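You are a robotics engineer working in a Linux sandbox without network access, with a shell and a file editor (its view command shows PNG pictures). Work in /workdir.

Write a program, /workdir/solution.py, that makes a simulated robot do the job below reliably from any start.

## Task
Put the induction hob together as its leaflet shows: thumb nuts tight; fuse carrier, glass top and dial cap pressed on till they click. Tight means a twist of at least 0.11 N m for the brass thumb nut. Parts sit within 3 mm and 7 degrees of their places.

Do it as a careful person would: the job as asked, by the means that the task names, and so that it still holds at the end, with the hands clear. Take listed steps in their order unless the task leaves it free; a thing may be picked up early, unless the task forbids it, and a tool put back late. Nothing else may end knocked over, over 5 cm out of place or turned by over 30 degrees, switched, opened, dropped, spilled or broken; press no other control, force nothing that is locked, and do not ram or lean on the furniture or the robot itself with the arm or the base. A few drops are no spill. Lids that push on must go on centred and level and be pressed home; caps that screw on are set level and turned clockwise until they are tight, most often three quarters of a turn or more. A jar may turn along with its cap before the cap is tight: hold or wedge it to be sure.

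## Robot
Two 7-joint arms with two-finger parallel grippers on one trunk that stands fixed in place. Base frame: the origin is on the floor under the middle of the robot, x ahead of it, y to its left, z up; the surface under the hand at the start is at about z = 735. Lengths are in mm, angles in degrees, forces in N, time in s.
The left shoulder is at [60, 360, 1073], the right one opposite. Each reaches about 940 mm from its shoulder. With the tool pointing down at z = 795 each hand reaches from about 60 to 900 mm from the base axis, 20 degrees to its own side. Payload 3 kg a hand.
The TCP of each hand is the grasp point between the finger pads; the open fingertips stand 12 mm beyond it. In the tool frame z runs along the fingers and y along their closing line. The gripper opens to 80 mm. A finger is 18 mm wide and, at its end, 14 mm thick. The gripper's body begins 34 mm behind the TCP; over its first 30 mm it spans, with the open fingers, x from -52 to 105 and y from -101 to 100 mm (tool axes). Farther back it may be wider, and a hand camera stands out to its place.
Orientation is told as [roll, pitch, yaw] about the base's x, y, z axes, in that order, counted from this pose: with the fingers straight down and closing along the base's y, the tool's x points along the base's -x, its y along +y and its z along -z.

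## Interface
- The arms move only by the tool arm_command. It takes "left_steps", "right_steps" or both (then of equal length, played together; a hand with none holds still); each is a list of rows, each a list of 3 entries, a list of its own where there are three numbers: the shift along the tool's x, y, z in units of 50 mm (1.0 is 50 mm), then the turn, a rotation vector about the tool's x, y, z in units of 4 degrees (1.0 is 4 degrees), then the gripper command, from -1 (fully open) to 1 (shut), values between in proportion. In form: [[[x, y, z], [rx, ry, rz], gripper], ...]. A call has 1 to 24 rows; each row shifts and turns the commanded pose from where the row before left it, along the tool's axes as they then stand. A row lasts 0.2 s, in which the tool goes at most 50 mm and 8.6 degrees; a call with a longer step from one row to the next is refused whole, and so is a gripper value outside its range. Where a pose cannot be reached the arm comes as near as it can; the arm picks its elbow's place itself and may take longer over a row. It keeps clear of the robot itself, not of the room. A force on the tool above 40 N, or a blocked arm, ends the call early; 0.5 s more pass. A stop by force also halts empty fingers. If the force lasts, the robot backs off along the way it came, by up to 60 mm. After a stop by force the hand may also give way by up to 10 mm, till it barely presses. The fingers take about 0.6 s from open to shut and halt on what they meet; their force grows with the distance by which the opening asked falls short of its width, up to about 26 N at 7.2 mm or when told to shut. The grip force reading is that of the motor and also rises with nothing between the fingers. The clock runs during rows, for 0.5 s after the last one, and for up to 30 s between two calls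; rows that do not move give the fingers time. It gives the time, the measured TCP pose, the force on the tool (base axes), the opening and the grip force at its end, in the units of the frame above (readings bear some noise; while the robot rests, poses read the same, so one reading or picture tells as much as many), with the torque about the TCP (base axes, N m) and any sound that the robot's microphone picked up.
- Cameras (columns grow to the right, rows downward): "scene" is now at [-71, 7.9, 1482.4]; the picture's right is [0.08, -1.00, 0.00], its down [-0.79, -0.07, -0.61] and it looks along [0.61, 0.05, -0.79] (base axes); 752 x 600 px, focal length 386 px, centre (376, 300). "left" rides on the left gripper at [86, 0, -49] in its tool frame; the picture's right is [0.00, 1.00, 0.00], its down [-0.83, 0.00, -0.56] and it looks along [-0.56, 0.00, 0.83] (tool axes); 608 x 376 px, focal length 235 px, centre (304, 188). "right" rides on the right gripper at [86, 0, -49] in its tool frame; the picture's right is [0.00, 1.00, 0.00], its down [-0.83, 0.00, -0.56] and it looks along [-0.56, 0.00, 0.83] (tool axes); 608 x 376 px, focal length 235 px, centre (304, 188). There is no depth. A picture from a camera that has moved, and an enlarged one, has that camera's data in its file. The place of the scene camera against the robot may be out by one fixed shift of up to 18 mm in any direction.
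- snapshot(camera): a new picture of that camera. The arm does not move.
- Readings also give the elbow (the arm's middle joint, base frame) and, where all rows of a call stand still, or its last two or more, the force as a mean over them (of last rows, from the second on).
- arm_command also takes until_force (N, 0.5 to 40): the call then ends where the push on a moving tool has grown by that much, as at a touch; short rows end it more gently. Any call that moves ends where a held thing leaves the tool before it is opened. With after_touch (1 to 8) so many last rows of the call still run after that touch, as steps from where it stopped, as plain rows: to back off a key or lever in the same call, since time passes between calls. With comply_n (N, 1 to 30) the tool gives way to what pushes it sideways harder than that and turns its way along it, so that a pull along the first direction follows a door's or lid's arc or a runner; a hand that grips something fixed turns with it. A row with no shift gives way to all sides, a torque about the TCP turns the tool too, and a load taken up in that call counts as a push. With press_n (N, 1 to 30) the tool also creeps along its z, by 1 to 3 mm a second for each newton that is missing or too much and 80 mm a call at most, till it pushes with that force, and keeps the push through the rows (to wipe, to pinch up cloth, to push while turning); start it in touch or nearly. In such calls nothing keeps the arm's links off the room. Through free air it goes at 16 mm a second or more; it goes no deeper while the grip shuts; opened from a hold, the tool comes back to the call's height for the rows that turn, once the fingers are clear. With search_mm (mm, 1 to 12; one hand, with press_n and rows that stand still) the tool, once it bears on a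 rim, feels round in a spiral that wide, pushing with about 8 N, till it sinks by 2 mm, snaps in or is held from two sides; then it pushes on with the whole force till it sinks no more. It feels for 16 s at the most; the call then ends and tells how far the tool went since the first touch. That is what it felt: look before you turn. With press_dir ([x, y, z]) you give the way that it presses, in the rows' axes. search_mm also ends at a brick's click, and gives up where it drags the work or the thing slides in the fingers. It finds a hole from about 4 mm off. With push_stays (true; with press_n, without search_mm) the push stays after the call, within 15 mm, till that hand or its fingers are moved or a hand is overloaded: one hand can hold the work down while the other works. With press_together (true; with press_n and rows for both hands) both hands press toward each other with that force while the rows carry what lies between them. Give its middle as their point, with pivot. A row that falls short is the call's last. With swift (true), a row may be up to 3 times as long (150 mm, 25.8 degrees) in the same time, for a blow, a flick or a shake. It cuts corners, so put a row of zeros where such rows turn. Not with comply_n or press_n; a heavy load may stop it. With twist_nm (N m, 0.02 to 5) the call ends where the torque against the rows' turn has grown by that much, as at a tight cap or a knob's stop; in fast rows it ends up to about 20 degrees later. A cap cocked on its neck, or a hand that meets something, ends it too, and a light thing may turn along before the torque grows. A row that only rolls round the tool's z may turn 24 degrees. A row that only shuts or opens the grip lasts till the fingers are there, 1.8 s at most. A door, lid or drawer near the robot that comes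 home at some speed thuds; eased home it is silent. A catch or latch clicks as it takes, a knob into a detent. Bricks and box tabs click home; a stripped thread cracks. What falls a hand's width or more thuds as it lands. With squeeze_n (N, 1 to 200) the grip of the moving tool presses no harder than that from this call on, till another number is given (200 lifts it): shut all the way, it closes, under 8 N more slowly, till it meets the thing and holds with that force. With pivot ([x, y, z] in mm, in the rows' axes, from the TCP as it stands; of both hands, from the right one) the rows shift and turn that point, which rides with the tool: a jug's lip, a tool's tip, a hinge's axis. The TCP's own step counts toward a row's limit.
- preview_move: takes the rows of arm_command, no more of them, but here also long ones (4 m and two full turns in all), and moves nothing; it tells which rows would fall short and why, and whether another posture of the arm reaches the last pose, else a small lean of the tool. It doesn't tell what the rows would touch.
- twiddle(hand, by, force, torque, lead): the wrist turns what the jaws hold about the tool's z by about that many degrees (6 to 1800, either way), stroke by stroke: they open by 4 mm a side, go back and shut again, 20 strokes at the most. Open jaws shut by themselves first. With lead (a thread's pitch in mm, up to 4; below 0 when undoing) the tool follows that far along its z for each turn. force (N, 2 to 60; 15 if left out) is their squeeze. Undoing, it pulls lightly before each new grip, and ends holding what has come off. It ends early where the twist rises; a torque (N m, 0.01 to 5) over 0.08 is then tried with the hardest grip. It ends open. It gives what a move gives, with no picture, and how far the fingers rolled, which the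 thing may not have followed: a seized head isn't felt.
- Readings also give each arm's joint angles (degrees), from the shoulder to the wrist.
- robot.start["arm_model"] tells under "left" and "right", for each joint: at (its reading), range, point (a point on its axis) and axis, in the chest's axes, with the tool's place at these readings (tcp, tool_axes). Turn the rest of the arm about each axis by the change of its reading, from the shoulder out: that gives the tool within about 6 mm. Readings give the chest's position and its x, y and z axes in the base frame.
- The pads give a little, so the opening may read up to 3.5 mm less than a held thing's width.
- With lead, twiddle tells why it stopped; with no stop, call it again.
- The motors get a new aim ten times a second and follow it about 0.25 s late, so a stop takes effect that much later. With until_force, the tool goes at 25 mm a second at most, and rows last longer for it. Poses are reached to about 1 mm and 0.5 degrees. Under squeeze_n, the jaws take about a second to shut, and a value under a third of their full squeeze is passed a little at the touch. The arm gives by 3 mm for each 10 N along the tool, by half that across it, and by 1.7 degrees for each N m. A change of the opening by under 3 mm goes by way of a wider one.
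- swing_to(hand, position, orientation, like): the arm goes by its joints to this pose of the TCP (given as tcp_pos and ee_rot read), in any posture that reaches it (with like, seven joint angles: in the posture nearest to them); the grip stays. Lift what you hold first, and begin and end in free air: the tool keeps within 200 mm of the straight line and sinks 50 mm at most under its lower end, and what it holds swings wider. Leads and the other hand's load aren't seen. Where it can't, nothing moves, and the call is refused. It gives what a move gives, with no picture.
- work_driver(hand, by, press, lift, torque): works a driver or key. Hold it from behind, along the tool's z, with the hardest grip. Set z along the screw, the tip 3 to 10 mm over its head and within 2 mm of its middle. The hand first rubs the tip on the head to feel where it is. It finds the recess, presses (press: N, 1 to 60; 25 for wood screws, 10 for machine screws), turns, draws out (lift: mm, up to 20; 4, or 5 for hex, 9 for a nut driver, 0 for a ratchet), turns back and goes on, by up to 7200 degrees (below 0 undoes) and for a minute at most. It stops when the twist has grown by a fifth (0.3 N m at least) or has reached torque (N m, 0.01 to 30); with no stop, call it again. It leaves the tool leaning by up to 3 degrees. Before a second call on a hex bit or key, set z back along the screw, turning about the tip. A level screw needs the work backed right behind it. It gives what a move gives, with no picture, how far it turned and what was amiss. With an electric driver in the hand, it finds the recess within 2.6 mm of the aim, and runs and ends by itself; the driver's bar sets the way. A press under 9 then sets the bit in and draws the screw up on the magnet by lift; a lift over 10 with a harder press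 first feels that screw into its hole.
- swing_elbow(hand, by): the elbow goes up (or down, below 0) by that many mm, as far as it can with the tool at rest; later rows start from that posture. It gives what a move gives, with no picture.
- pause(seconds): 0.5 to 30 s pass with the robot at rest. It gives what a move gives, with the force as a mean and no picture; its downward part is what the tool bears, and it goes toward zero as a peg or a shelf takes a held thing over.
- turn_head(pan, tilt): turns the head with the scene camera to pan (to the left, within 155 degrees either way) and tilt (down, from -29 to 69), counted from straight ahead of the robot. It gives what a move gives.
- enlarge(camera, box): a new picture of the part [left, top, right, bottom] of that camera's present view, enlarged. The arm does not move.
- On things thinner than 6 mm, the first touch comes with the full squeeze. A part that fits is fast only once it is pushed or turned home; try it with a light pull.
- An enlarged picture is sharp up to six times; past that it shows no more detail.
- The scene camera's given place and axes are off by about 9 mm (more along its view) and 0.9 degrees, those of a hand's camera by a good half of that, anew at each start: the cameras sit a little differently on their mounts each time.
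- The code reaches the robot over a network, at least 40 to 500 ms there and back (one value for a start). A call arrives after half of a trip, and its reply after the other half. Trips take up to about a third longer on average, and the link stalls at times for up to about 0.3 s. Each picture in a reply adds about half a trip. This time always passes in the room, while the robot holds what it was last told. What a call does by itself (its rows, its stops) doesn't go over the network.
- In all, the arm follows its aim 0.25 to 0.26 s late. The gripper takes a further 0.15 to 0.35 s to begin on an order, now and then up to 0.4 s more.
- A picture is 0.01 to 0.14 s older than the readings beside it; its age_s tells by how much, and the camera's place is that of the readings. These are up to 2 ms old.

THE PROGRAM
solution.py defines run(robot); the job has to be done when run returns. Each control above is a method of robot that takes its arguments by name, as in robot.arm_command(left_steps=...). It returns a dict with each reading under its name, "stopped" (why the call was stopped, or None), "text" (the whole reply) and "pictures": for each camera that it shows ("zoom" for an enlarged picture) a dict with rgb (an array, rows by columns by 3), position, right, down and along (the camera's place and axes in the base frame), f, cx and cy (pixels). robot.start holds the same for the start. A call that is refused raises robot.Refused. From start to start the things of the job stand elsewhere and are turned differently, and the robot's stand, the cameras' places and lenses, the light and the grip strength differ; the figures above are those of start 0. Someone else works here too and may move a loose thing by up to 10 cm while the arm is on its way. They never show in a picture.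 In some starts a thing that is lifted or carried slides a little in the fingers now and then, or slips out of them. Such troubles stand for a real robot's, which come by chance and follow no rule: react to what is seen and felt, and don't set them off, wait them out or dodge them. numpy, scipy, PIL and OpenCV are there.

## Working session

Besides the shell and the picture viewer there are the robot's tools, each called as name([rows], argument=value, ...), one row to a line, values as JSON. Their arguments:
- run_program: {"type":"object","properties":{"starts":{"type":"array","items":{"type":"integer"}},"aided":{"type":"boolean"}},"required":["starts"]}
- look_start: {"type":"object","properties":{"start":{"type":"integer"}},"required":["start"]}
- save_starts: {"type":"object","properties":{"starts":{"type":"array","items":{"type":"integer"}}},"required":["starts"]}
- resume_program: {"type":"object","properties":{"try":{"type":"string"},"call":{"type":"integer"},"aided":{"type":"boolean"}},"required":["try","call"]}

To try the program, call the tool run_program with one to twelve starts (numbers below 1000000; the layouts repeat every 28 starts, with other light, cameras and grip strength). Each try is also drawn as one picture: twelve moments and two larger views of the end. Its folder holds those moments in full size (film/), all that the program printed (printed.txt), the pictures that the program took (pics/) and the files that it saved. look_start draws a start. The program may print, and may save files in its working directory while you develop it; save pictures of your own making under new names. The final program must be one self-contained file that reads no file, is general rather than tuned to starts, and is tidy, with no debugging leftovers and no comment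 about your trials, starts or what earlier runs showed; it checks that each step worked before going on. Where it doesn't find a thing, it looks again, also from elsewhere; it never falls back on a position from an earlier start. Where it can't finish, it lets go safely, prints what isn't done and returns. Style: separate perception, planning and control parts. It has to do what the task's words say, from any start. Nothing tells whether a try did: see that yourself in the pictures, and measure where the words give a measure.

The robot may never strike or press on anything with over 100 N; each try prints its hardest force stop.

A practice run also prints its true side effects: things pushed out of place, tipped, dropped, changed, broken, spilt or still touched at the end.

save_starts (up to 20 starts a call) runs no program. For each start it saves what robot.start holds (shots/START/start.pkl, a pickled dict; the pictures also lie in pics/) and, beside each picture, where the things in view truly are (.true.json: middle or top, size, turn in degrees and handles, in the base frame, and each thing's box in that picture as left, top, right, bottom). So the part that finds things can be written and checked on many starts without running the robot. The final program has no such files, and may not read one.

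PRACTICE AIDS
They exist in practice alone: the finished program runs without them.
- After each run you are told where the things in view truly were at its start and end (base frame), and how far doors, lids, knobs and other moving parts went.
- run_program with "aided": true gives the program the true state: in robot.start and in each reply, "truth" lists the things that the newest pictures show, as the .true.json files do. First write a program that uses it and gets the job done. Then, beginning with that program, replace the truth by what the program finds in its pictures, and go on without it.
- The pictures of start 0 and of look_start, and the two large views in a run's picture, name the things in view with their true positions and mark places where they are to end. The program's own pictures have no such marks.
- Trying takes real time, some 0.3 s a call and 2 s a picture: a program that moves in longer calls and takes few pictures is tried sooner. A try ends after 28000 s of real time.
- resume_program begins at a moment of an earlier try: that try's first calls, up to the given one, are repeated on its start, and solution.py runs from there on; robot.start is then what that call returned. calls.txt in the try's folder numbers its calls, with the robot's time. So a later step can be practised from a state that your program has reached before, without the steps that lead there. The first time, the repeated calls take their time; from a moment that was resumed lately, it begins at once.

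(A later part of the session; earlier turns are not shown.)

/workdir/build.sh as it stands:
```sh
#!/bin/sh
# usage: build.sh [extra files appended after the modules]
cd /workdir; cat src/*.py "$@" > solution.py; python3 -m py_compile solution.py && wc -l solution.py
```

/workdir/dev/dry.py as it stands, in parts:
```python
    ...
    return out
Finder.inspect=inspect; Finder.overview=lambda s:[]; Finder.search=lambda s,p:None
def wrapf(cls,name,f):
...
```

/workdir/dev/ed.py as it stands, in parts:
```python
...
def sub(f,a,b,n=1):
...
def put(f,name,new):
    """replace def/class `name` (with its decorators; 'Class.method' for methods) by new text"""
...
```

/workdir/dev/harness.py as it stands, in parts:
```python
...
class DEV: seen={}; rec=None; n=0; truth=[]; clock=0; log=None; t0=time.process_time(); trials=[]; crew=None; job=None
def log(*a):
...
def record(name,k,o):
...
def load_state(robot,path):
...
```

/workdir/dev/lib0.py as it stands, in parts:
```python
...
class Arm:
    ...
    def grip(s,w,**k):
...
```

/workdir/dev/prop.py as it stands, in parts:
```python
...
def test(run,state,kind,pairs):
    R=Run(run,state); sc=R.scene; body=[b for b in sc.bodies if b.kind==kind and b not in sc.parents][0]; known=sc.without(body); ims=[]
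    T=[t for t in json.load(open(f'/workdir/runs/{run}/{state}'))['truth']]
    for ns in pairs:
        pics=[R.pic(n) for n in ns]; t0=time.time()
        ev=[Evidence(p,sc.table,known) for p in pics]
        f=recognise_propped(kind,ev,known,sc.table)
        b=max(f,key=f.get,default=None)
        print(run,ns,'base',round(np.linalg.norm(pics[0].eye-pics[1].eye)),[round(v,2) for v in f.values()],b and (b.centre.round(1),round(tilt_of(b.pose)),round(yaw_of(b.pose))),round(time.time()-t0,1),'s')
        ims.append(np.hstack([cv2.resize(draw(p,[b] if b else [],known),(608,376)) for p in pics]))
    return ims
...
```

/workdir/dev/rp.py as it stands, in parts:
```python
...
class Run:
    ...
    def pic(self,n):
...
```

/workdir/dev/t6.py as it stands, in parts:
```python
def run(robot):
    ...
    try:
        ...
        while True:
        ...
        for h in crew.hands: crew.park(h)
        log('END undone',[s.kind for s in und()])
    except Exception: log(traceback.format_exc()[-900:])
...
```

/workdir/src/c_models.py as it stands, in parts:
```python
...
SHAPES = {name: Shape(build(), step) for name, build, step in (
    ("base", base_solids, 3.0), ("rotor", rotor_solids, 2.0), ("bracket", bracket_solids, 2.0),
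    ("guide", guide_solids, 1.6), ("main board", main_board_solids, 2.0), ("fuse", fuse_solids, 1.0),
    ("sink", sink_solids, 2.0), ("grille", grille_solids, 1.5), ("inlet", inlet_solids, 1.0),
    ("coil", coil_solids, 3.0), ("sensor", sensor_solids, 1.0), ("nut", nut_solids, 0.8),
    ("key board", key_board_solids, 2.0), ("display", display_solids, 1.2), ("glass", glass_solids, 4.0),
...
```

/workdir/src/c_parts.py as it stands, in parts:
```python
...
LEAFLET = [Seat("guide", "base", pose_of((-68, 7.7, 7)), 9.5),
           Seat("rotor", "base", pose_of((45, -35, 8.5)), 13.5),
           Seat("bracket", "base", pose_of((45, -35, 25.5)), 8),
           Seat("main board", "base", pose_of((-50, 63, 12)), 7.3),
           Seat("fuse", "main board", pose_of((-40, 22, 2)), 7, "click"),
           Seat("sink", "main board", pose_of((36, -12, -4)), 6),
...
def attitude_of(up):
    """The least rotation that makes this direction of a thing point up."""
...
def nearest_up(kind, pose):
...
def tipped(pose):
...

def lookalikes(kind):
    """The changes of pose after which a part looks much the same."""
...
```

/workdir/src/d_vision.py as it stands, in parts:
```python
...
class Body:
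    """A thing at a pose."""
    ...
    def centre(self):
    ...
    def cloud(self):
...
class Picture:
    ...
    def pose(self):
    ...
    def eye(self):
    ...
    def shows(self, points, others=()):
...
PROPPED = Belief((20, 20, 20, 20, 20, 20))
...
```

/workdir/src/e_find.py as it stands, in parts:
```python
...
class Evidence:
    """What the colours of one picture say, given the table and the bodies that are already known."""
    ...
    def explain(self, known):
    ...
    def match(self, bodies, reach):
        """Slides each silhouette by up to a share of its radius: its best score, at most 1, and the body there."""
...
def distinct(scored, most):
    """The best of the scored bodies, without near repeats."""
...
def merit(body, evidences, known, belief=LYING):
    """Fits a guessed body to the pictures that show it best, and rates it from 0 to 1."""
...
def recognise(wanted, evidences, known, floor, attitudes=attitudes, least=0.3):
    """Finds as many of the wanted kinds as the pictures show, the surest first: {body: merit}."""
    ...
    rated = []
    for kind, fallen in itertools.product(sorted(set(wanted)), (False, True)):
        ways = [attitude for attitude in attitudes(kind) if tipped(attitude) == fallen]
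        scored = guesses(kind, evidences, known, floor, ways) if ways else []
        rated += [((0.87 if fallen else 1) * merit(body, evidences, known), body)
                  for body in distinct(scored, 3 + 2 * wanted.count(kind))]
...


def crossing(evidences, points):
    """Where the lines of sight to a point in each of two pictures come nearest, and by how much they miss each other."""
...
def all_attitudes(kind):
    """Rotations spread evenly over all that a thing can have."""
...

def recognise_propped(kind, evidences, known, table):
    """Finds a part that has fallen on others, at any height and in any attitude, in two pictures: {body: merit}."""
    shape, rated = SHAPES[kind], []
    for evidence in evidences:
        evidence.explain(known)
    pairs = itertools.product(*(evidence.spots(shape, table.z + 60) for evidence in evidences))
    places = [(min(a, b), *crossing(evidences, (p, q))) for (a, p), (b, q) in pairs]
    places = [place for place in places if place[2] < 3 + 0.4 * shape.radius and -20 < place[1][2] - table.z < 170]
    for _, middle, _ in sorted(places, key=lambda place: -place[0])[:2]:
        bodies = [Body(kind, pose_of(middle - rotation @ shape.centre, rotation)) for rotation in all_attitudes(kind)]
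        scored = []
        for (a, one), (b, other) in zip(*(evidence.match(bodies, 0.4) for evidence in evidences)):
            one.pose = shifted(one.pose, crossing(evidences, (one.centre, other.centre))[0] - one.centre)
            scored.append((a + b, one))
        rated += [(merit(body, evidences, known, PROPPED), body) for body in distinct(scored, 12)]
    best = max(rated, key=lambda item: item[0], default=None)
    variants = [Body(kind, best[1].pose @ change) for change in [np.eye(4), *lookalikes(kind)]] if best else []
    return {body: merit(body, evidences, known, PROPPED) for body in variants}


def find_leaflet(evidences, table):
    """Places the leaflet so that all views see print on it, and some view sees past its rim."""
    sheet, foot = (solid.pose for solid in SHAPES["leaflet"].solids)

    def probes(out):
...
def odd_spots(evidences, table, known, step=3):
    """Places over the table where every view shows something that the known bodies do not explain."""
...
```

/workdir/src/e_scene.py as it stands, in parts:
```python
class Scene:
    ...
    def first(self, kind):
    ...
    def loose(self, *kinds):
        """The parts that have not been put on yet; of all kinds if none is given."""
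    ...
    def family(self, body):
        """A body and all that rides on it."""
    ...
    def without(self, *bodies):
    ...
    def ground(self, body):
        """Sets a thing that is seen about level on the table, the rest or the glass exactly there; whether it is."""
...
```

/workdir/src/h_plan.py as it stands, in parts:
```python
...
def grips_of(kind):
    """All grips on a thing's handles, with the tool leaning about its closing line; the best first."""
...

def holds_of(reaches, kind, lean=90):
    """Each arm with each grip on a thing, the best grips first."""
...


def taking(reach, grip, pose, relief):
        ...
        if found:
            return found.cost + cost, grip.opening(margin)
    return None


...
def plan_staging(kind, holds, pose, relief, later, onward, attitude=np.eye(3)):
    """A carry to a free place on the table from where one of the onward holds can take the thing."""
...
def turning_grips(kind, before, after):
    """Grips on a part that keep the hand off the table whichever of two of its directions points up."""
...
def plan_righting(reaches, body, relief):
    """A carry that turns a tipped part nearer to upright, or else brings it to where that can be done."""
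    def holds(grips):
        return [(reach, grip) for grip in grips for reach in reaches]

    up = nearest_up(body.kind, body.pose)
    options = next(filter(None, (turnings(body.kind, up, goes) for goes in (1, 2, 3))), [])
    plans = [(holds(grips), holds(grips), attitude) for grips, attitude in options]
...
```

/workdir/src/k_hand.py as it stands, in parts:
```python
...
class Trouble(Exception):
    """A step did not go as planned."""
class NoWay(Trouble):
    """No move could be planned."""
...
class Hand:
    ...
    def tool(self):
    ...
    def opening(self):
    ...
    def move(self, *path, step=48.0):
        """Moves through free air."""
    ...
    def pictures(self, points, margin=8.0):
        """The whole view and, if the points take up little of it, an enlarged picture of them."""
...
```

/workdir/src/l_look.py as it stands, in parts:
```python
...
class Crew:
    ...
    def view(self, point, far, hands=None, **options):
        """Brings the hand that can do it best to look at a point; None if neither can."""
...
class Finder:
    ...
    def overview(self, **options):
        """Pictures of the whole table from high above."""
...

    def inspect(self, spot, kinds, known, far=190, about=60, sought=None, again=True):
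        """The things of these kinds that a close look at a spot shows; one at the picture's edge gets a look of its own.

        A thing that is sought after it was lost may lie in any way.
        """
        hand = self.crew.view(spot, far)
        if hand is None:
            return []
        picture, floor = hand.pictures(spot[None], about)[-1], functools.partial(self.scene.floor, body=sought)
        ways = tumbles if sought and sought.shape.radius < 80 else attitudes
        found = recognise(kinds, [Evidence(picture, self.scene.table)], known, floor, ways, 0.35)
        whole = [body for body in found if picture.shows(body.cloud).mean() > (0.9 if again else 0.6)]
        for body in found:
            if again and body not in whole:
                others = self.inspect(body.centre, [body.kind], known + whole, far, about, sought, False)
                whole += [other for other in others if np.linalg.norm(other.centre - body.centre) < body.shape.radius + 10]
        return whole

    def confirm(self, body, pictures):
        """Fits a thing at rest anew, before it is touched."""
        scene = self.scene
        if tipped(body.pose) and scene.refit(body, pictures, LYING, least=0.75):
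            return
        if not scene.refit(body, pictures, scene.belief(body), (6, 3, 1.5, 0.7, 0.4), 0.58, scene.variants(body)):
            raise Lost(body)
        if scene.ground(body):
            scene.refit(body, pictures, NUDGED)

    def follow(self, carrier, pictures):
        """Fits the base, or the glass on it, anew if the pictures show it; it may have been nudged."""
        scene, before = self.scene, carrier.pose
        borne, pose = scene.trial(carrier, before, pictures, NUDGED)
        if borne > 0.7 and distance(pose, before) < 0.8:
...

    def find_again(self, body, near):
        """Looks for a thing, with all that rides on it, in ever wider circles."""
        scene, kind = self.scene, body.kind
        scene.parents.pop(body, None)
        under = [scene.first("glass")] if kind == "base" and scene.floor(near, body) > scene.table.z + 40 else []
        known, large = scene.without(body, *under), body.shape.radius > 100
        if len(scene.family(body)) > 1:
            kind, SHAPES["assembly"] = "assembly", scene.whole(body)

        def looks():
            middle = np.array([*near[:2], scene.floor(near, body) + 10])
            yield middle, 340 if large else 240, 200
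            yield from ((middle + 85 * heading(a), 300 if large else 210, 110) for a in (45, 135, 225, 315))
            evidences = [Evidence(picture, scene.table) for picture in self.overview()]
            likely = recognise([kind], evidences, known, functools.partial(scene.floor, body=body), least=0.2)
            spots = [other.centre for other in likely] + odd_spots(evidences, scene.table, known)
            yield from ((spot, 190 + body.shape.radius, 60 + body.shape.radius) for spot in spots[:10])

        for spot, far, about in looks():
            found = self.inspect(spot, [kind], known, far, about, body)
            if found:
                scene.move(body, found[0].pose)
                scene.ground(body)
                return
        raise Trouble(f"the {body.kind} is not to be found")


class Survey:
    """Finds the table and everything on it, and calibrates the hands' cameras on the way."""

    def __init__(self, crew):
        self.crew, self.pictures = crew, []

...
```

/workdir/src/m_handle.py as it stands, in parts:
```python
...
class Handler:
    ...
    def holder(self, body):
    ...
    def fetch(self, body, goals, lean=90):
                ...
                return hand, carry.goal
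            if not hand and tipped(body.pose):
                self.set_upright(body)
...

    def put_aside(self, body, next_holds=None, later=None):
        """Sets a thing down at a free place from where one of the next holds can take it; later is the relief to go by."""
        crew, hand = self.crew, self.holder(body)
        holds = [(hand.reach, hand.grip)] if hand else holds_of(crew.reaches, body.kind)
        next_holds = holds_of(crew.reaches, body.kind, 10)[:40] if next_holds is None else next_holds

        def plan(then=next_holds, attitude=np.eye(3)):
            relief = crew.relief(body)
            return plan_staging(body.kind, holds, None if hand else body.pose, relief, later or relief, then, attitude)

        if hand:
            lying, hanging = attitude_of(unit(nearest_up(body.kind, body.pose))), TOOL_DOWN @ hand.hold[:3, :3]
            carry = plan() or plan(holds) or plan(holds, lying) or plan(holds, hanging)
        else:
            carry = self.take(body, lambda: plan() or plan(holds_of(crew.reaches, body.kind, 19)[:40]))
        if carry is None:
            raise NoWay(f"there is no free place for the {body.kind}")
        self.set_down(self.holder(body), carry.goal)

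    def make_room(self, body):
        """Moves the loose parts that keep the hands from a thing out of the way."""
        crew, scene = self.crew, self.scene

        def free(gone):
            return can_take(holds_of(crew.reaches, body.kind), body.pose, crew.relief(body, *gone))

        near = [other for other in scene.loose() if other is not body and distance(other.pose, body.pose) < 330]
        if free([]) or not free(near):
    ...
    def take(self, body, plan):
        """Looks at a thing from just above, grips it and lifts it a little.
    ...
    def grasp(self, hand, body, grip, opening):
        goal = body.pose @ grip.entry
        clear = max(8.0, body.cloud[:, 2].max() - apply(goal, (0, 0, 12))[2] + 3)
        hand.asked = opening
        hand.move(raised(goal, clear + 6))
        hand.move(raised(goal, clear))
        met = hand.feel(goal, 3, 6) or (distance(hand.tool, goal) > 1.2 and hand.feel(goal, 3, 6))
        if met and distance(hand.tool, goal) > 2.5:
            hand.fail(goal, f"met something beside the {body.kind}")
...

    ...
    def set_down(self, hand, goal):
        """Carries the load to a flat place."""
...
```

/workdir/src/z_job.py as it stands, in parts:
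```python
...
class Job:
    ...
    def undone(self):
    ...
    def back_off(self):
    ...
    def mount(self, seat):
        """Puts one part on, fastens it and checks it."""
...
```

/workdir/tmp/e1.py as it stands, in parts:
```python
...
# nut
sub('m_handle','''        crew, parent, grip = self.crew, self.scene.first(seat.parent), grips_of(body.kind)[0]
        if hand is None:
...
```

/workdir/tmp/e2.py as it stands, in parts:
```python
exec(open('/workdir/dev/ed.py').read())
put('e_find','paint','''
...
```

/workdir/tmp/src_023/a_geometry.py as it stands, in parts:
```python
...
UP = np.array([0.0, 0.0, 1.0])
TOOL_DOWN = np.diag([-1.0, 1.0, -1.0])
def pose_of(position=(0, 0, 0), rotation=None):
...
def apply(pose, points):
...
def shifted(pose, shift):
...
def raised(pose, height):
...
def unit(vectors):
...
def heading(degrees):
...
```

View /workdir/tmp/o.png

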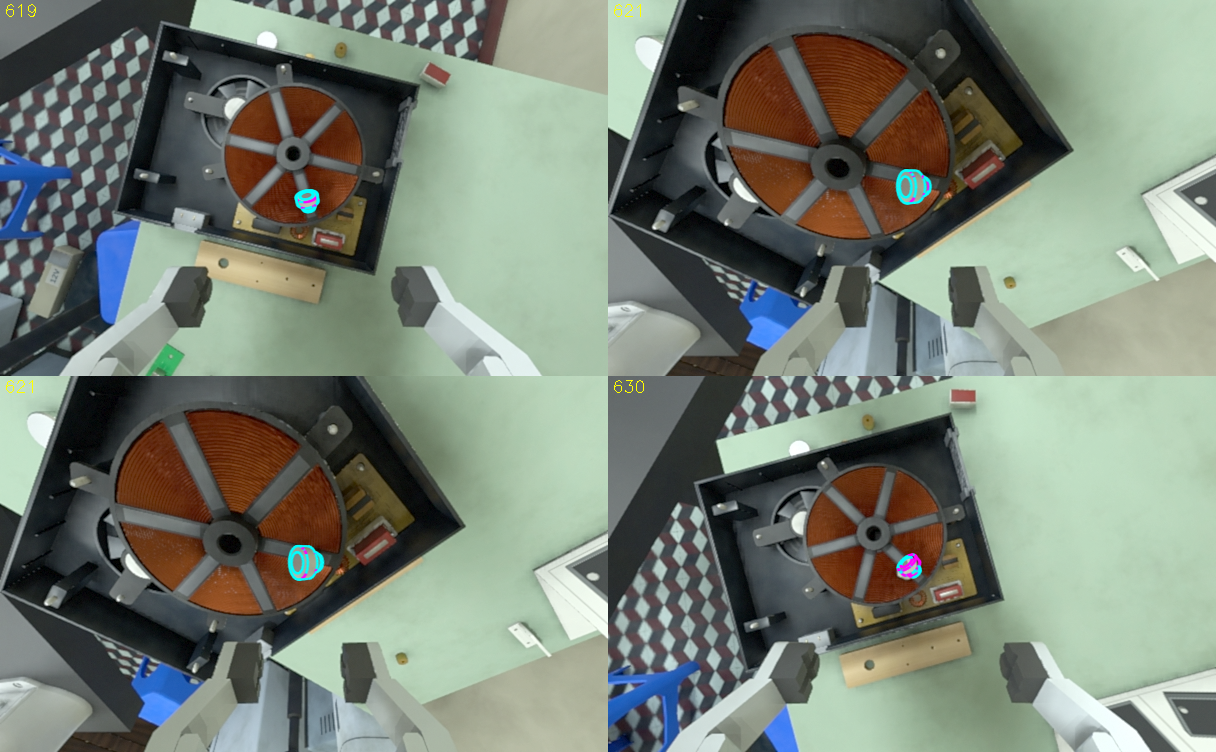

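```bash
cd /workdir && cat > tmp/e3.py <<'EOF'
exec(open('/workdir/dev/ed.py').read())
put('e_find','recognise_propped','''
def recognise_propped(kind, evidences, known, table):
    """Finds a part that has fallen on others, at any height and in any attitude, in several pictures: {body: merit}."""
    shape, places, rated = SHAPES[kind], [], []
    for evidence in evidences:
        evidence.explain(known)
    spots = {evidence: evidence.spots(shape, table.z + 60) for evidence in evidences}
    for pair in itertools.combinations(evidences, 2):
        for (a, one), (b, other) in itertools.product(*map(spots.get, pair)):
            middle, miss = crossing(pair, (one, other))
            if miss < 3 + 0.3 * shape.radius and -20 < middle[2] - table.z < 170:
                places.append((min(a, b), middle, pair))
    for _ in range(3):
        if places:
            _, middle, pair = max(places, key=lambda place: place[0])
            places = [place for place in places if np.linalg.norm(place[1] - middle) > shape.radius]
            bodies = [Body(kind, pose_of(middle - rotation @ shape.centre, rotation)) for rotation in all_attitudes(kind)]
            scored = [(a + b, Body(kind, shifted(one.pose, crossing(pair, (one.centre, other.centre))[0] - one.centre)))
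                      for (a, one), (b, other) in zip(*(evidence.match(bodies, 0.4) for evidence in pair))]
            rated += [(merit(body, evidences, known, PROPPED), body) for body in distinct(scored, 12)]
    best = max(rated, key=lambda item: item[0], default=None)
    variants = [Body(kind, best[1].pose @ change) for change in [np.eye(4), *lookalikes(kind)]] if best else []
    return {body: merit(body, evidences, known, PROPPED) for body in variants}
''')
put('l_look','Finder.inspect','''
    def inspect(self, spot, kinds, known, far=190, about=60, sought=None, again=True):
        """The things of these kinds that a close look at a spot shows, with their merits.

        One at the picture's edge gets a look of its own. A thing that is sought after it was lost may lie in any way.
        """
        hand = self.crew.view(spot, far)
        if hand is None:
            return {}
        picture, floor = hand.pictures(spot[None], about)[-1], functools.partial(self.scene.floor, body=sought)
        ways = tumbles if sought and sought.shape.radius < 80 else attitudes
        found = recognise(kinds, [Evidence(picture, self.scene.table)], known, floor, ways, 0.35)
        whole = {body: found[body] for body in found if picture.shows(body.cloud).mean() > (0.9 if again else 0.6)}
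        for body in found:
            if again and body not in whole:
                others = self.inspect(body.centre, [body.kind], [*known, *whole], far, about, sought, False)
                whole |= {b: others[b] for b in others if np.linalg.norm(b.centre - body.centre) < body.shape.radius + 10}
        return whole

    def inspect_all_round(self, spot, kind, known, about):
        """Looks at a spot from four sides for a part that may lie on others, then closer at what it finds: {body: merit}."""
        radius, evidences = SHAPES[kind].radius, []
        for angle in range(45, 360, 90):
            hand = self.crew.view(spot + 60 * heading(angle), 190 + radius + about / 4)
            if hand:
                evidences.append(Evidence(hand.pictures(spot[None], about)[-1], self.scene.table))
        found = recognise_propped(kind, evidences, known, self.scene.table)
        best = max(found, key=found.get, default=None)
        if best and found[best] > 0.15 and about > radius + 40:
            found |= self.inspect_all_round(best.centre, kind, known, radius + 25)
        return found
''')
put('l_look','Finder.find_again','''
    def find_again(self, body, near):
        """Looks for a thing, with all that rides on it, in ever wider circles; the longer it looks, the less it asks."""
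        scene, kind = self.scene, body.kind
        scene.parents.pop(body, None)
        under = [scene.first("glass")] if kind == "base" and scene.floor(near, body) > scene.table.z + 40 else []
        known, radius = scene.without(body, *under), body.shape.radius
        if len(scene.family(body)) > 1:
            kind, SHAPES["assembly"] = "assembly", scene.whole(body)

        def looks():
            middle, far = np.array([*near[:2], scene.floor(near, body) + 10]), 300 if radius > 100 else 210
            yield self.inspect(middle, [kind], known, far + 35, 200, body)
            yield self.inspect_all_round(middle, kind, known, 180) if radius < 150 else {}
            yield from (self.inspect(middle + 85 * heading(a), [kind], known, far, 110, body) for a in range(45, 360, 90))
            evidences = [Evidence(picture, scene.table) for picture in self.overview()]
            likely = recognise([kind], evidences, known, functools.partial(scene.floor, body=body), least=0.2)
            spots = [other.centre for other in likely] + odd_spots(evidences, scene.table, known)
            yield from (self.inspect(spot, [kind], known, 190 + radius, 60 + radius, body) for spot in spots[:10])
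            for spot in [scene.first("base").centre, *spots[:3]] if radius < 150 else ():
                yield self.inspect_all_round(spot, kind, known, 170)

        merits = {}
        for count, found in enumerate(looks()):
            merits |= found
            best = max(merits, key=merits.get, default=None)
            if best and merits[best] > (0.56 if count == 0 else max(0.35, 0.5 - 0.015 * count)):
                scene.move(body, best.pose)
                scene.ground(body)
                return
        raise Trouble(f"the {body.kind} is not to be found")
''')
sub('c_parts','''def lookalikes''','''def fallen(kind, pose):
    """Whether a thing would not come to stand upright if it were set on the table as it is."""
    return tipped(pose) and nearest_up(kind, pose)[2] < 0.75


def lookalikes''')
sub('m_handle','''            if not hand and tipped(body.pose):''','''            if not hand and fallen(body.kind, body.pose):''')
sub('m_handle','''        clear = max(8.0, body.cloud[:, 2].max() - apply(goal, (0, 0, 12))[2] + 3)
        hand.asked = opening
        hand.move(raised(goal, clear + 6))
        hand.move(raised(goal, clear))
''','''        clear = max(8.0, body.cloud[:, 2].max() - apply(goal, (0, 0, 12))[2] + 3)
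        way = unit(UP - goal[2, 1] * goal[:3, 1])
        hand.asked = opening
        hand.move(shifted(goal, (clear + 6) * way))
        hand.move(shifted(goal, clear * way))
''')
sub('h_plan','''            return found.cost + cost, grip.opening(margin)''','''            return found.cost + cost + 2 * abs(found.tool[2, 1]), grip.opening(margin)''')
put('m_handle','Handler.put_aside','''
    def put_aside(self, body, next_holds=None, later=None):
        """Sets a thing down at a free place from where one of the next holds can take it; later is the relief to go by."""
        crew, hand, kind = self.crew, self.holder(body), body.kind
        next_holds = holds_of(crew.reaches, kind, 10)[:40] if next_holds is None else next_holds

        def plan(holds, then, attitude=np.eye(3)):
            relief = crew.relief(body)
            return plan_staging(kind, holds, None if hand else body.pose, relief, later or relief, then, attitude)

        def plan_from_hand():
            holds, lying = [(hand.reach, hand.grip)], attitude_of(unit(nearest_up(kind, body.pose)))
            return (plan(holds, next_holds) or plan(holds, holds) or plan(holds, holds, lying)
                    or plan(holds, holds, TOOL_DOWN @ hand.hold[:3, :3]))

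        def plan_from_rest():
            holds, easy = holds_of(crew.reaches, kind), holds_of(crew.reaches, kind, 19)[:40]
            carry = plan(holds, next_holds) or plan(holds, easy)
            if carry is None and body.pose[2, 3] > self.scene.table.z + 25:
                return plan(holds_with(crew.reaches, turning_grips(kind, (0, 0, 1), (0, 0, 1))), easy)
            return carry

        carry = plan_from_hand() if hand else self.take(body, plan_from_rest)
        if carry is None:
            raise NoWay(f"there is no free place for the {kind}")
        self.set_down(self.holder(body), carry.goal)
''')
put('h_plan','holds_of','''
def holds_with(reaches, grips):
    return [(reach, grip) for grip in grips for reach in reaches]


def holds_of(reaches, kind, lean=90):
    """Each arm with each grip on a thing's handles, the best grips first."""
    return holds_with(reaches, [grip for grip in grips_of(kind) if grip.lean <= lean])
''')
sub('h_plan','''    def holds(grips):
        return [(reach, grip) for grip in grips for reach in reaches]

    up = nearest_up(body.kind, body.pose)
''','''    up, holds = nearest_up(body.kind, body.pose), functools.partial(holds_with, reaches)
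''')
EOF
python3 tmp/e3.py; python3 dev/prop.py 025_start48 s_07inle.json coil 478,481,484 2>&1 | sed 's/np.float64//g'; python3 dev/prop.py 024_start44 s_08coil.json sensor 619,621,630,632 2>&1| sed 's/np.float64//g';python3 dev/prop.py 025_start50 s_07inle.json coil 719,722,725,729 | sed 's/np.float64//g'; cat dev/t7.py; cat dev/core.py; grep -n "tipped" src/*.py
```

```text
025_start48 (478, 481, 484) base 91 [(0.48), (0.43), (0.43), (0.43), (0.44), (0.43)] (array([552.5, 177.1, 841.5]), 7, -88) 9.5 s
024_start44 (619, 621, 630, 632) base 140 [(0.28)] (array([575.5,  54.6, 850.1]), 58, 31) 3.5 s
025_start50 (719, 722, 725, 729) base 118 [(0.52), (0.47), (0.44), (0.44), (0.47), (0.48)] (array([631.2, 161.6, 793.2]), 56, 154) 6.7 s
def run(robot):
    crew,job=load_state(robot,STATE); sc=crew.scene; record('start',{},robot.start)
    try:
        for k,seat in enumerate(LEAFLET):
            if k<FIRST: continue
            if k>LAST: break
            if seat.kind=='glass' and sc.first('base').pose[2,3]>750: job.persist(job.lower_base); save_state(crew,'stand',job)
            elif seat.kind!='glass' and not [b for b in sc.loose(seat.kind) if b not in job.parts.values()]: log('SKIP',seat.kind); continue
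            job.persist(job.close if seat.kind=='glass' else job.mount,seat,tries=TRIES); save_state(crew,f'{k:02d}{seat.kind[:4]}',job)
    except Exception: log(traceback.format_exc()[-500:])
import glob,json,os,sys,time,pickle
for _f in sorted(glob.glob('/workdir/src/*.py')): exec(compile(open(_f).read(),_f,'exec'))
np.set_printoptions(suppress=True,linewidth=170,precision=2)
NAMES={'hob base':'base','hob fan rotor':'rotor','hob fan bracket':'bracket','air guide':'guide','hob main board':'main board','hob heat sink':'sink','mains inlet':'inlet','vent grille':'grille','hob coil':'coil','green key board':'key board','display module':'display','red fuse carrier':'fuse','brass thumb nut':'nut','hob glass top':'glass','hob dial cap':'cap','heat sensor':'sensor','hob parts rack':'rack','glass rest':'rest'}
def loadpic(n,mounts,cam=None):
    p=json.load(open(n+'.json')); p['rgb']=cv2.imread(n+'.png')[...,::-1].copy()
    q=Picture(p,mounts[cam or p['cam']]); q.meta=p; q.name=n; return q
def gam(im,g=0.65): return ((im/255.)**g*255).astype('uint8')
def grid(ims,n):
    ims=list(ims)
    while len(ims)%n: ims.append(ims[0]*0)
    return np.vstack([np.hstack(ims[i:i+n]) for i in range(0,len(ims),n)])
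def overlay(pic,bodies,size=480,rad=None,others=(),centre=None):
    b=bodies[0]; c=b.centre if centre is None else np.array(centre); rad=rad or b.shape.radius*1.08
    u=pic.project(c); r=rad*pic.focal/apply(inverse(pic.pose),c)[2]; s=size/2/r
    M=np.array([[s,0,size/2-s*u[0]],[0,s,size/2-s*u[1]]])
    im=gam(cv2.warpAffine(pic.rgb[...,::-1],M,(size,size),flags=cv2.INTER_CUBIC))
    for b in bodies:
        m=EdgeMatch(b,pic,list(others)+list(bodies),1.0); ok=m.misses(.7)[1]>.14
        for q,o in zip(m.pixels@M[:,:2].T+M[:,2],ok): cv2.circle(im,(int(q[0]*16),int(q[1]*16)),12,(255,255,0) if o else (255,0,255),-1,cv2.LINE_AA,4)
    return im
def show(pose): return np.r_[pose[:3,3],Rotation.from_matrix(pose[:3,:3]).as_euler('xyz',degrees=True)].round(2)
def loadsurvey(folder):
    d=json.load(open(folder+'/survey.json')); mounts={c:Mount() for c in ('left','right','scene')}; out=[]
    for e in d['log']:
        S=np.array(e['stated']); m=np.array(e['middle'])+.5
        p=Picture(dict(rgb=cv2.imread(f"{folder}/{e['name']}.png")[...,::-1],position=S[:3,3],right=S[:3,0],down=S[:3,1],along=S[:3,2],f=e['f'],cx=m[0],cy=m[1]),mounts[e['cam']],[Body('hand',np.array(e['tool']),hand_shape(round(e['opening'])))] if e['tool'] else [])
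        p.tag,p.cam,p.name=e['tag'],e['cam'],e['name']; out.append(p)
    return out,d['truth'],mounts
src/c_parts.py:137:def tipped(pose):
src/c_parts.py:143:    return tipped(pose) and nearest_up(kind, pose)[2] < 0.75
src/e_find.py:280:        ways = [attitude for attitude in attitudes(kind) if tipped(attitude) == fallen]
src/e_scene.py:68:        up = unit(nearest_up(body.kind, body.pose)) if tipped(body.pose) else UP
src/e_scene.py:75:        if len(attitudes(body.kind)) > 1 and not tipped(body.pose):
src/h_plan.py:235:    """The first goes that set a tipped part upright within so many: the grips for each, and the attitude to let go in.
src/h_plan.py:253:    """A carry that turns a tipped part nearer to upright, or else brings it to where that can be done."""
src/l_look.py:133:        if tipped(body.pose) and scene.refit(body, pictures, LYING, least=0.75):
```

```bash
cd /workdir && python3 - <<'EOF'
exec(open('/workdir/dev/ed.py').read())
sub('e_find','for kind, fallen in itertools','for kind, over in itertools')
sub('e_find','tipped(attitude) == fallen]','tipped(attitude) == over]')
sub('e_find','(0.87 if fallen else 1)','(0.87 if over else 1)')
EOF
cat > dev/t8.py <<'EOF'

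def run(robot):
    crew,job=load_state(robot,STATE); sc=crew.scene; record('start',{},robot.start); DEV.n=CALL
    job.cleared,job.shifts=True,[]; job.TRIES=3
    for s,b in job.parts.items():
        if b in sc.parents: job.checked.add(s); job.fastened.add(s)
    und=job.undone; job.undone=lambda:[s for s in und() if LEAFLET.index(s)<=LAST]
    for h in crew.hands: h.asked=80.0
    try:
        if LOST:
            job.back_off(); job.finder.find_again(sc.loose(LOST[0])[0],np.array(LOST[1],float))
        job.run()
        log('END undone',[s.kind for s in job.undone()])
    except Exception: log(traceback.format_exc()[-900:])
    log('cpu',time.process_time()-DEV.t0)
EOF
cat > res.sh <<'EOF'
#!/bin/sh
# usage: res.sh RUN_startS state call last lost
cd /workdir; echo "STATE='/workdir/runs/$1/$2'; CALL=$3; LAST=$4; LOST=${5:-None}" > tmp/par.py; ./build.sh dev/harness.py dev/t6.py tmp/par.py dev/t8.py
EOF
chmod +x res.sh; ./res.sh 025_start50 s_07inle.json 713 9 "('coil',(630,143,874))"; sed -n '712,715p' runs/025_start50/calls.txt | cut -c1-150; grep -n "TROUBLE the coil" runs/025_start48/log.txt | head -2
```

```text
3203 solution.py
712 1141.2 s snapshot
713 1145.4 s arm_command
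714 1147.3 s arm_command
715 1150.2 s arm_command
237:[475 727s] TROUBLE the coil is not where it was @ seat:2485 bring:2459 travel:2064 play:2003 check_load:2011
253:[541 824s] TROUBLE the coil is not to be found @ _run_code:88 <module>:74 run:3081 run:2795 find_again:2274
```

resume_program(try="025_start50", call=713, aided=true)

```text
start 50: the program ran to its end; ended at 1488 s after 206 calls; force stops 2, the hardest at 40 N; side effects: hob base is still touched; picture: runs/026_start50/film.png
truly, at the start (base frame, mm): hob base middle [737.0, 317.0, 761.0], turned -135.0 degrees; hob fan rotor middle [750.0, 31.0, 743.0], turned -139.0 degrees; hob fan bracket middle [644.0, 433.0, 741.0], turned -135.0 degrees; air guide middle [833.0, -212.0, 748.0], turned 52.0 degrees; hob main board middle [645.0, -188.0, 746.0], turned 47.0 degrees; hob heat sink middle [664.0, -28.0, 753.0], turned -134.0 degrees; mains inlet middle [338.0, 146.0, 745.0], turned -119.0 degrees; vent grille middle [832.0, -68.0, 747.0], turned 35.0 degrees; hob coil middle [900.0, 166.0, 744.0], turned -134.0 degrees; green key board middle [728.0, -323.0, 752.0], turned -140.0 degrees; display module middle [739.0, -116.0, 744.0], turned -76.0 degrees; red fuse carrier middle [819.0, -146.0, 744.0], turned 27.0 degrees; brass thumb nut middle [484.0, 219.0, 741.0], turned 134.0 degrees; brass thumb nut middle [549.0, 361.0, 741.0], turned -179.0 degrees; brass thumb nut middle [435.0, 226.0, 741.0], turned -5.0 degrees; hob glass top middle [492.0, 39.0, 778.0], turned -136.0 degrees
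truly, at the end (base frame, mm): hob base middle [733.0, 320.0, 761.0], turned -134.0 degrees; hob fan rotor middle [442.0, 36.0, 802.0], turned 128.0 degrees; hob fan bracket middle [644.0, 433.0, 741.0], turned -135.0 degrees; air guide middle [543.0, 72.0, 807.0], turned -136.0 degrees; hob main board middle [566.0, 16.0, 805.0], turned -137.0 degrees; hob heat sink middle [664.0, -28.0, 753.0], turned -134.0 degrees; mains inlet middle [338.0, 146.0, 745.0], turned -119.0 degrees; hob coil middle [904.0, 182.0, 744.0], turned 67.0 degrees; green key board middle [728.0, -323.0, 752.0], turned -140.0 degrees; display module middle [739.0, -116.0, 744.0], turned -76.0 degrees; red fuse carrier middle [772.0, -192.0, 744.0], turned 26.0 degrees; brass thumb nut middle [745.0, -216.0, 741.0], turned 136.0 degrees; brass thumb nut middle [549.0, 361.0, 741.0], turned -179.0 degrees; brass thumb nut middle [435.0, 226.0, 741.0], turned -5.0 degrees; hob glass top middle [490.0, 38.0, 778.0], turned -137.0 degrees; hob dial cap middle [295.0, 60.0, 743.0], turned -45.0 degrees
```

```bash
cd /workdir; cut -c1-230 runs/026_start50/log.txt | head -90
```

```text
[714 1159s]   . arm_c l z 946.7 F [0.2, 0.0, 0.3] w 80.2  stops so far: 2, the hardest at 40 N
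[714 1159s] find_again coil [630. 143. 874.]
[715 1160s]   . arm_c r z 1334.6 F [0.7, 0.8, 0.2] w 79.9  stops so far: 2, the hardest at 40 N
[716 1163s]   . arm_c l z 992.8 F [1.0, -0.2, 0.4] w 80.2  stops so far: 2, the hardest at 40 N
[718 1163s]   recognise coil 1 views: coil 0.58 @900,166
[719 1168s]   . arm_c l z 989.2 F [0.0, -0.2, 0.2] w 80.2  stops so far: 2, the hardest at 40 N
[720 1168s]   recognise coil 1 views: coil 0.58 @899,165
[720 1168s] find_again -> 904.0 156.1 735.0 0.0 0.0 -134.3 vs truth [-1.  -0.9 -0.5] yaw -0.3 tilt 0
[721 1175s]   . arm_c l z 828.1 F [0.3, 1.0, -0.2] w 45.9  stops so far: 2, the hardest at 40 N
[723 1175s]   fit coil 0.86/0.80/..6../0.86 d -1.3 -0.2 0.1 -0.1 0.1 0.0
[723 1175s]   fit coil 0.86 d -0.0 -0.0 0.0 -0.0 0.0 0.0
[723 1175s] grasp coil left lean 38 skew 0 handle 34 open 46 vs truth [-0.3  0.2 -0.5] yaw -0.2 tilt 0
[724 1179s]   . arm_c l z 772.6 F [-0.2, -0.1, -0.5] w 45.9  stops so far: 2, the hardest at 40 N
[725 1180s]   . arm_c l z 767.6 F [0.3, -0.3, 1.3] w 45.9  stops so far: 2, the hardest at 40 N
[726 1181s]   . arm_c ('until_force', 6) l z 759.7 F [0.4, 0.0, -0.4] w 45.9  stops so far: 2, the hardest at 40 N
[727 1182s]   . arm_c ('until_force', 6) l z 758.5 F [-1.1, 0.4, -0.2] w 45.9  stops so far: 2, the hardest at 40 N
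[728 1184s]   . arm_c l z 758.6 F [-0.1, -0.4, 0.0] w 33.6  stops so far: 2, the hardest at 40 N
[729 1186s]   . arm_c l z 773.0 F [0.1, 0.0, -2.5] w 33.6  stops so far: 2, the hardest at 40 N
[730 1186s]   held coil 0.90 d 0.0 0.3 -0.4 -0.0 0.0 -0.2 w 33.6
[730 1186s] set_down coil 750.2 276.1 735.0 0.0 0.0 150.0
[731 1192s]   . arm_c l z 844.2 F [0.1, 0.2, -2.2] w 33.6  stops so far: 2, the hardest at 40 N
[732 1194s]   . arm_c l z 845.7 F [1.0, 0.5, 0.6] w 0.0 stopped in row 8 (left hand): the held thing left the tool; the commanded pose is now the measured one stops so far: 2, the hardest at 40 N
[732 1194s] TROUBLE the coil is not where it was @ set_down:2549 bring:2536 travel:2114 play:2053 check_load:2061
[733 1196s]   . arm_c l z 896.8 F [0.3, -0.2, -0.6] w 0.0  stops so far: 2, the hardest at 40 N
[733 1196s] find_again coil [818. 229. 844.]
[734 1201s]   . arm_c l z 990.3 F [0.3, 0.0, -1.3] w 79.7  stops so far: 2, the hardest at 40 N
[736 1201s]   recognise coil 1 views: 
[737 1203s]   . arm_c l z 999.8 F [0.9, 0.4, 0.3] w 79.7  stops so far: 2, the hardest at 40 N
[740 1206s]   . arm_c l z 1000.0 F [0.3, 0.2, -1.0] w 79.7  stops so far: 2, the hardest at 40 N
[743 1208s]   . arm_c l z 1001.8 F [0.3, 0.9, -0.9] w 79.7  stops so far: 2, the hardest at 40 N
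[746 1210s]   . arm_c l z 1000.9 F [-0.4, -0.3, 0.5] w 79.7  stops so far: 2, the hardest at 40 N
[749 1218s]   . arm_c l z 1005.7 F [-0.2, 0.2, 0.1] w 79.7  stops so far: 2, the hardest at 40 N
[752 1221s]   . arm_c l z 1005.6 F [0.8, -0.5, 1.2] w 79.7  stops so far: 2, the hardest at 40 N
[755 1224s]   . arm_c l z 1005.4 F [-1.1, 0.0, -0.6] w 79.7  stops so far: 2, the hardest at 40 N
[758 1226s]   . arm_c l z 1005.9 F [0.4, 0.1, 0.5] w 79.7  stops so far: 2, the hardest at 40 N
[761 1236s]   . arm_c l z 955.9 F [0.0, -0.6, 0.5] w 79.7  stops so far: 2, the hardest at 40 N
[763 1236s]   recognise coil 1 views: coil 0.48 @904,182
[764 1243s]   . arm_c l z 956.5 F [0.2, 0.5, 0.2] w 79.7  stops so far: 2, the hardest at 40 N
[765 1248s]   . arm_c l z 955.8 F [-0.3, 0.1, -0.5] w 79.7  stops so far: 2, the hardest at 40 N
[767 1248s]   recognise coil 1 views: 
[768 1252s]   . arm_c l z 958.5 F [-0.2, -1.0, -0.2] w 79.7  stops so far: 2, the hardest at 40 N
[770 1252s]   recognise coil 1 views: 
[771 1255s]   . arm_c l z 956.0 F [0.1, -0.1, -0.1] w 79.7  stops so far: 2, the hardest at 40 N
[773 1255s]   recognise coil 1 views: 
[774 1258s]   . arm_c l z 955.6 F [0.2, -0.1, -0.6] w 79.7  stops so far: 2, the hardest at 40 N
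[776 1258s]   recognise coil 1 views: 
[777 1263s]   . arm_c l z 1046.4 F [-1.2, -0.7, -1.3] w 79.7  stops so far: 2, the hardest at 40 N
[779 1269s]   . arm_c l z 1332.9 F [-0.2, -0.2, -0.6] w 79.7  stops so far: 2, the hardest at 40 N
[780 1270s]   . arm_c l z 1333.0 F [0.3, -0.8, -0.2] w 79.7  stops so far: 2, the hardest at 40 N
[781 1273s]   . swing l z 1334.4 F [0.5, 0.2, 0.2] w 79.7  stops so far: 2, the hardest at 40 N
[782 1279s]   . arm_c l z 1048.1 F [0.3, 0.2, -0.1] w 79.7  stops so far: 2, the hardest at 40 N
[784 1281s]   . arm_c l z 1046.4 F [-0.3, 0.5, 0.3] w 79.7  stops so far: 2, the hardest at 40 N
[786 1284s]   . arm_c l z 1046.2 F [0.0, -0.6, -0.2] w 79.7  stops so far: 2, the hardest at 40 N
[788 1289s]   . arm_c l z 1333.9 F [-0.2, 0.4, 0.6] w 79.7  stops so far: 2, the hardest at 40 N
[789 1294s]   . arm_c r z 1046.8 F [-0.6, -0.3, 0.2] w 79.9  stops so far: 2, the hardest at 40 N
[791 1297s]   . arm_c r z 1046.0 F [0.0, 0.4, -0.3] w 79.9  stops so far: 2, the hardest at 40 N
[792 1297s]   recognise coil 6 views: coil 0.59 @904,183
[793 1305s]   . arm_c r z 1332.4 F [-0.3, 0.0, -0.4] w 79.9  stops so far: 2, the hardest at 40 N
[794 1310s]   . arm_c l z 955.4 F [-0.1, 0.1, 0.9] w 79.7  stops so far: 2, the hardest at 40 N
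[796 1310s]   recognise coil 1 views: 
[797 1314s]   . arm_c l z 949.3 F [-0.6, 1.1, 0.6] w 79.7  stops so far: 2, the hardest at 40 N
[798 1314s]   recognise coil 1 views: 
[799 1317s]   . arm_c l z 951.7 F [0.4, 0.2, 0.1] w 79.7  stops so far: 2, the hardest at 40 N
[801 1317s]   recognise coil 1 views: 
[802 1321s]   . arm_c l z 950.8 F [0.2, -0.2, 0.0] w 79.7  stops so far: 2, the hardest at 40 N
[804 1321s]   recognise coil 1 views: 
[805 1325s]   . arm_c l z 948.5 F [0.4, -0.8, 1.1] w 79.7  stops so far: 2, the hardest at 40 N
[806 1325s]   recognise coil 1 views: 
[807 1332s]   . arm_c l z 1336.1 F [0.7, 0.6, -0.8] w 79.7  stops so far: 2, the hardest at 40 N
[808 1336s]   . arm_c r z 951.0 F [0.9, 0.2, 1.3] w 79.9  stops so far: 2, the hardest at 40 N
[810 1336s]   recognise coil 1 views: 
[811 1341s]   . arm_c r z 1337.2 F [-1.2, -0.2, -0.1] w 79.9  stops so far: 2, the hardest at 40 N
[812 1342s]   . arm_c r z 1334.8 F [0.2, 0.2, 0.4] w 79.9  stops so far: 2, the hardest at 40 N
[813 1346s]   . arm_c l z 949.9 F [-0.3, -0.2, -0.1] w 79.7  stops so far: 2, the hardest at 40 N
[815 1346s]   recognise coil 1 views: 
[816 1352s]   . arm_c l z 1335.2 F [0.2, -0.4, -1.0] w 79.7  stops so far: 2, the hardest at 40 N
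[817 1356s]   . arm_c l z 947.2 F [-0.2, -1.1, 0.1] w 79.7  stops so far: 2, the hardest at 40 N
[818 1356s]   recognise coil 1 views: 
[819 1361s]   . arm_c l z 1339.2 F [0.4, 0.3, -0.8] w 79.7  stops so far: 2, the hardest at 40 N
[820 1362s]   . arm_c l z 1334.7 F [-0.9, -0.6, 0.1] w 79.7  stops so far: 2, the hardest at 40 N
[821 1366s]   . arm_c r z 953.7 F [0.3, -0.7, 1.1] w 79.9  stops so far: 2, the hardest at 40 N
[823 1366s]   recognise coil 1 views: 
[824 1370s]   . arm_c r z 950.1 F [0.1, -0.9, -0.2] w 79.9  stops so far: 2, the hardest at 40 N
[826 1370s]   recognise coil 1 views: 
[827 1375s]   . arm_c r z 1329.5 F [0.8, 0.3, -0.4] w 79.9  stops so far: 2, the hardest at 40 N
[828 1376s]   . arm_c r z 1334.9 F [0.6, 0.1, 0.0] w 79.9  stops so far: 2, the hardest at 40 N
[829 1380s]   . arm_c l z 1071.7 F [0.3, 0.8, 0.3] w 79.7  stops so far: 2, the hardest at 40 N
[832 1382s]   . arm_c l z 1073.6 F [0.2, 0.7, -1.0] w 79.7  stops so far: 2, the hardest at 40 N
[835 1384s]   . arm_c l z 1073.3 F [0.0, 0.5, 0.1] w 79.7  stops so far: 2, the hardest at 40 N
[838 1387s]   . arm_c l z 1073.9 F [0.2, -0.1, -0.7] w 79.7  stops so far: 2, the hardest at 40 N
```

```bash
cd /workdir && cp runs/025_start50/s_07inle.json runs/026_start50/ && cat > tmp/p2.py <<'EOF'
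exec(open('/workdir/dev/rp.py').read())
import shutil
def records(run,_r=records): return _r(run)
R=Run('026_start50','s_07inle.json'); print([s[0] for s in R.shots][:40]); print(len(glob.glob('/workdir/runs/026_start50/pics/*.png')),len(R.shots))
EOF
python3 tmp/p2.py; ls runs/026_start50/pics | head -8; cat dev/mont.py
```

```text
[717, 718, 720, 722, 723, 730, 735, 736, 738, 739, 741, 742, 744, 745, 747, 748, 750, 751, 753, 754, 756, 757, 759, 760, 762, 763, 766, 767, 769, 770, 772, 773, 775, 776, 778, 783, 785, 787, 790, 792]
115 115
770_left.json
770_left.png
771_zoom.json
771_zoom.png
773_left.json
773_left.png
775_left.json
775_left.png
# usage: mont.py RUN n n n ... : montage of the pictures taken at these calls (nearest snapshot at or after n)
import sys
exec(open('/workdir/dev/rp.py').read())
ims=[]
run=None
for a in sys.argv[1:]:
    if '_start' in a: R=Run(a); continue
    n=next(s[0] for s in R.shots if s[0]>=int(a)); im=cv2.resize(gam(R.pic(n).rgb[...,::-1],.7),(608,376)).copy(); cv2.putText(im,str(n),(4,16),0,.55,(0,255,255),1); ims.append(im)
while len(ims)%2 and len(ims)>1: ims.append(ims[0]*0)
cv2.imwrite('/workdir/tmp/o.png',np.vstack([np.hstack(ims[i:i+2]) for i in range(0,len(ims),2)]))
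```

```bash
cd /workdir && python3 dev/mont.py 026_start50 736 763 767 796 739 751
```

```text
(no output)
```

View /workdir/tmp/o.png

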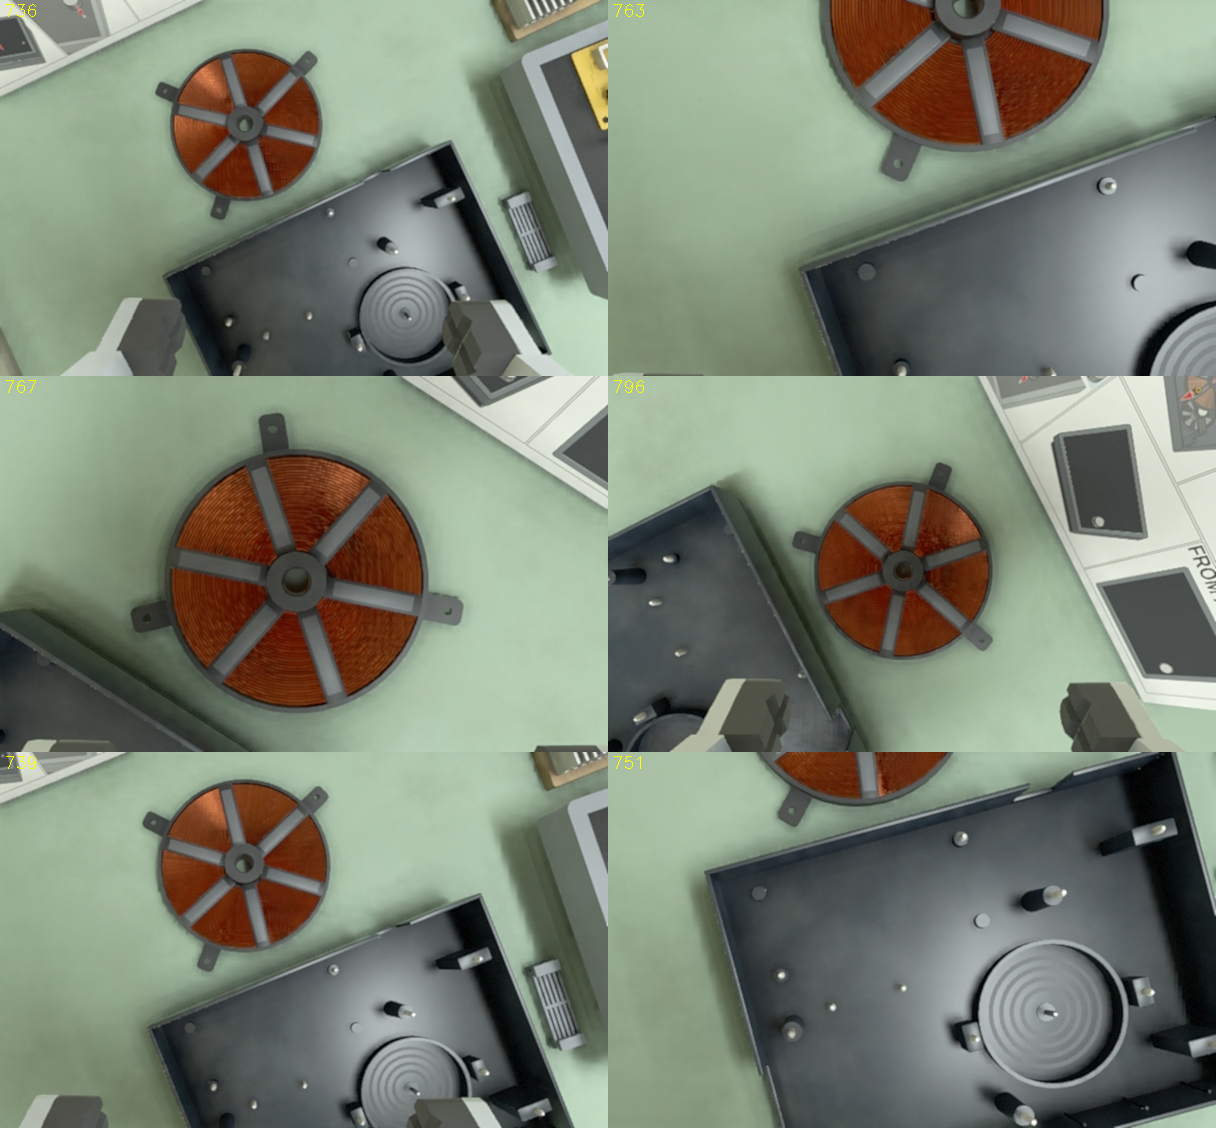

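```bash
cd /workdir && cat > tmp/p2.py <<'EOF'
exec(open('/workdir/dev/rp.py').read())
R=Run('026_start50','s_07inle.json'); sc=R.scene; body=sc.first('coil'); known=sc.without(body); shape=body.shape
for n in (718,736,739,767,796):
    e=Evidence(R.pic(n),sc.table,known)
    print(n,R.pic(n).mount.table,[(round(float(a),2),p.round().tolist()) for a,p in e.spots(shape,743)])
    print('   ',[(round(m,2),b.centre.round()) for b,m in recognise(['coil'],[e],known,functools.partial(sc.floor,body=body),least=0.05).items()], np.median(e.colour[(e.colour[...,0]>0.6)],axis=0))
for k,s in SHAPES.items(): print(k,s.tones,round(s.radius))
EOF
python3 tmp/p2.py
```

```text
718 [-0.18 -0.21  5.06] [(0.65, [716.0, 317.0, 743.0]), (0.38, [959.0, 162.0, 743.0])]
    [(np.float64(0.58), array([900., 166., 744.]))] [ 0.94 -0.46 -1.3 ]
736 [-0.18 -0.23  5.03] [(0.59, [756.0, 406.0, 743.0])]
    [(np.float64(0.07), array([807., 353., 744.]))] [ 1.12 -0.46 -1.6 ]
739 [-0.17 -0.18  5.19] [(0.54, [780.0, 385.0, 743.0])]
    [(np.float64(0.06), array([802., 347., 744.]))] [ 1.09 -0.55 -1.73]
767 [-0.17 -0.19  5.24] [(0.33, [841.0, 378.0, 743.0])]
    [] [ 1.14 -0.51 -1.9 ]
796 [-0.17 -0.21  5.18] [(0.55, [743.0, 407.0, 743.0])]
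    [(np.float64(0.06), array([822., 356., 744.]))] [ 1.13 -0.49 -1.81]
base ['dark', 'metal', 'white'] 183
rotor ['grey'] 44
bracket ['dark', 'white'] 64
guide ['white'] 39
main board ['copper', 'dark', 'white', 'wood', 'yellow'] 83
fuse ['red', 'white'] 19
sink ['metal'] 35
grille ['grey'] 42
inlet ['brass', 'grey'] 23
coil ['copper', 'dark'] 109
sensor ['metal', 'white'] 14
nut ['brass'] 11
key board ['green', 'metal', 'white'] 88
display ['metal', 'red', 'white'] 23
glass ['glass', 'grey', 'red'] 196
cap ['metal'] 18
rack ['wood'] 98
rest ['wood'] 152
leaflet ['print', 'white'] 266
column ['white'] 233
ring ['glass'] 83
```

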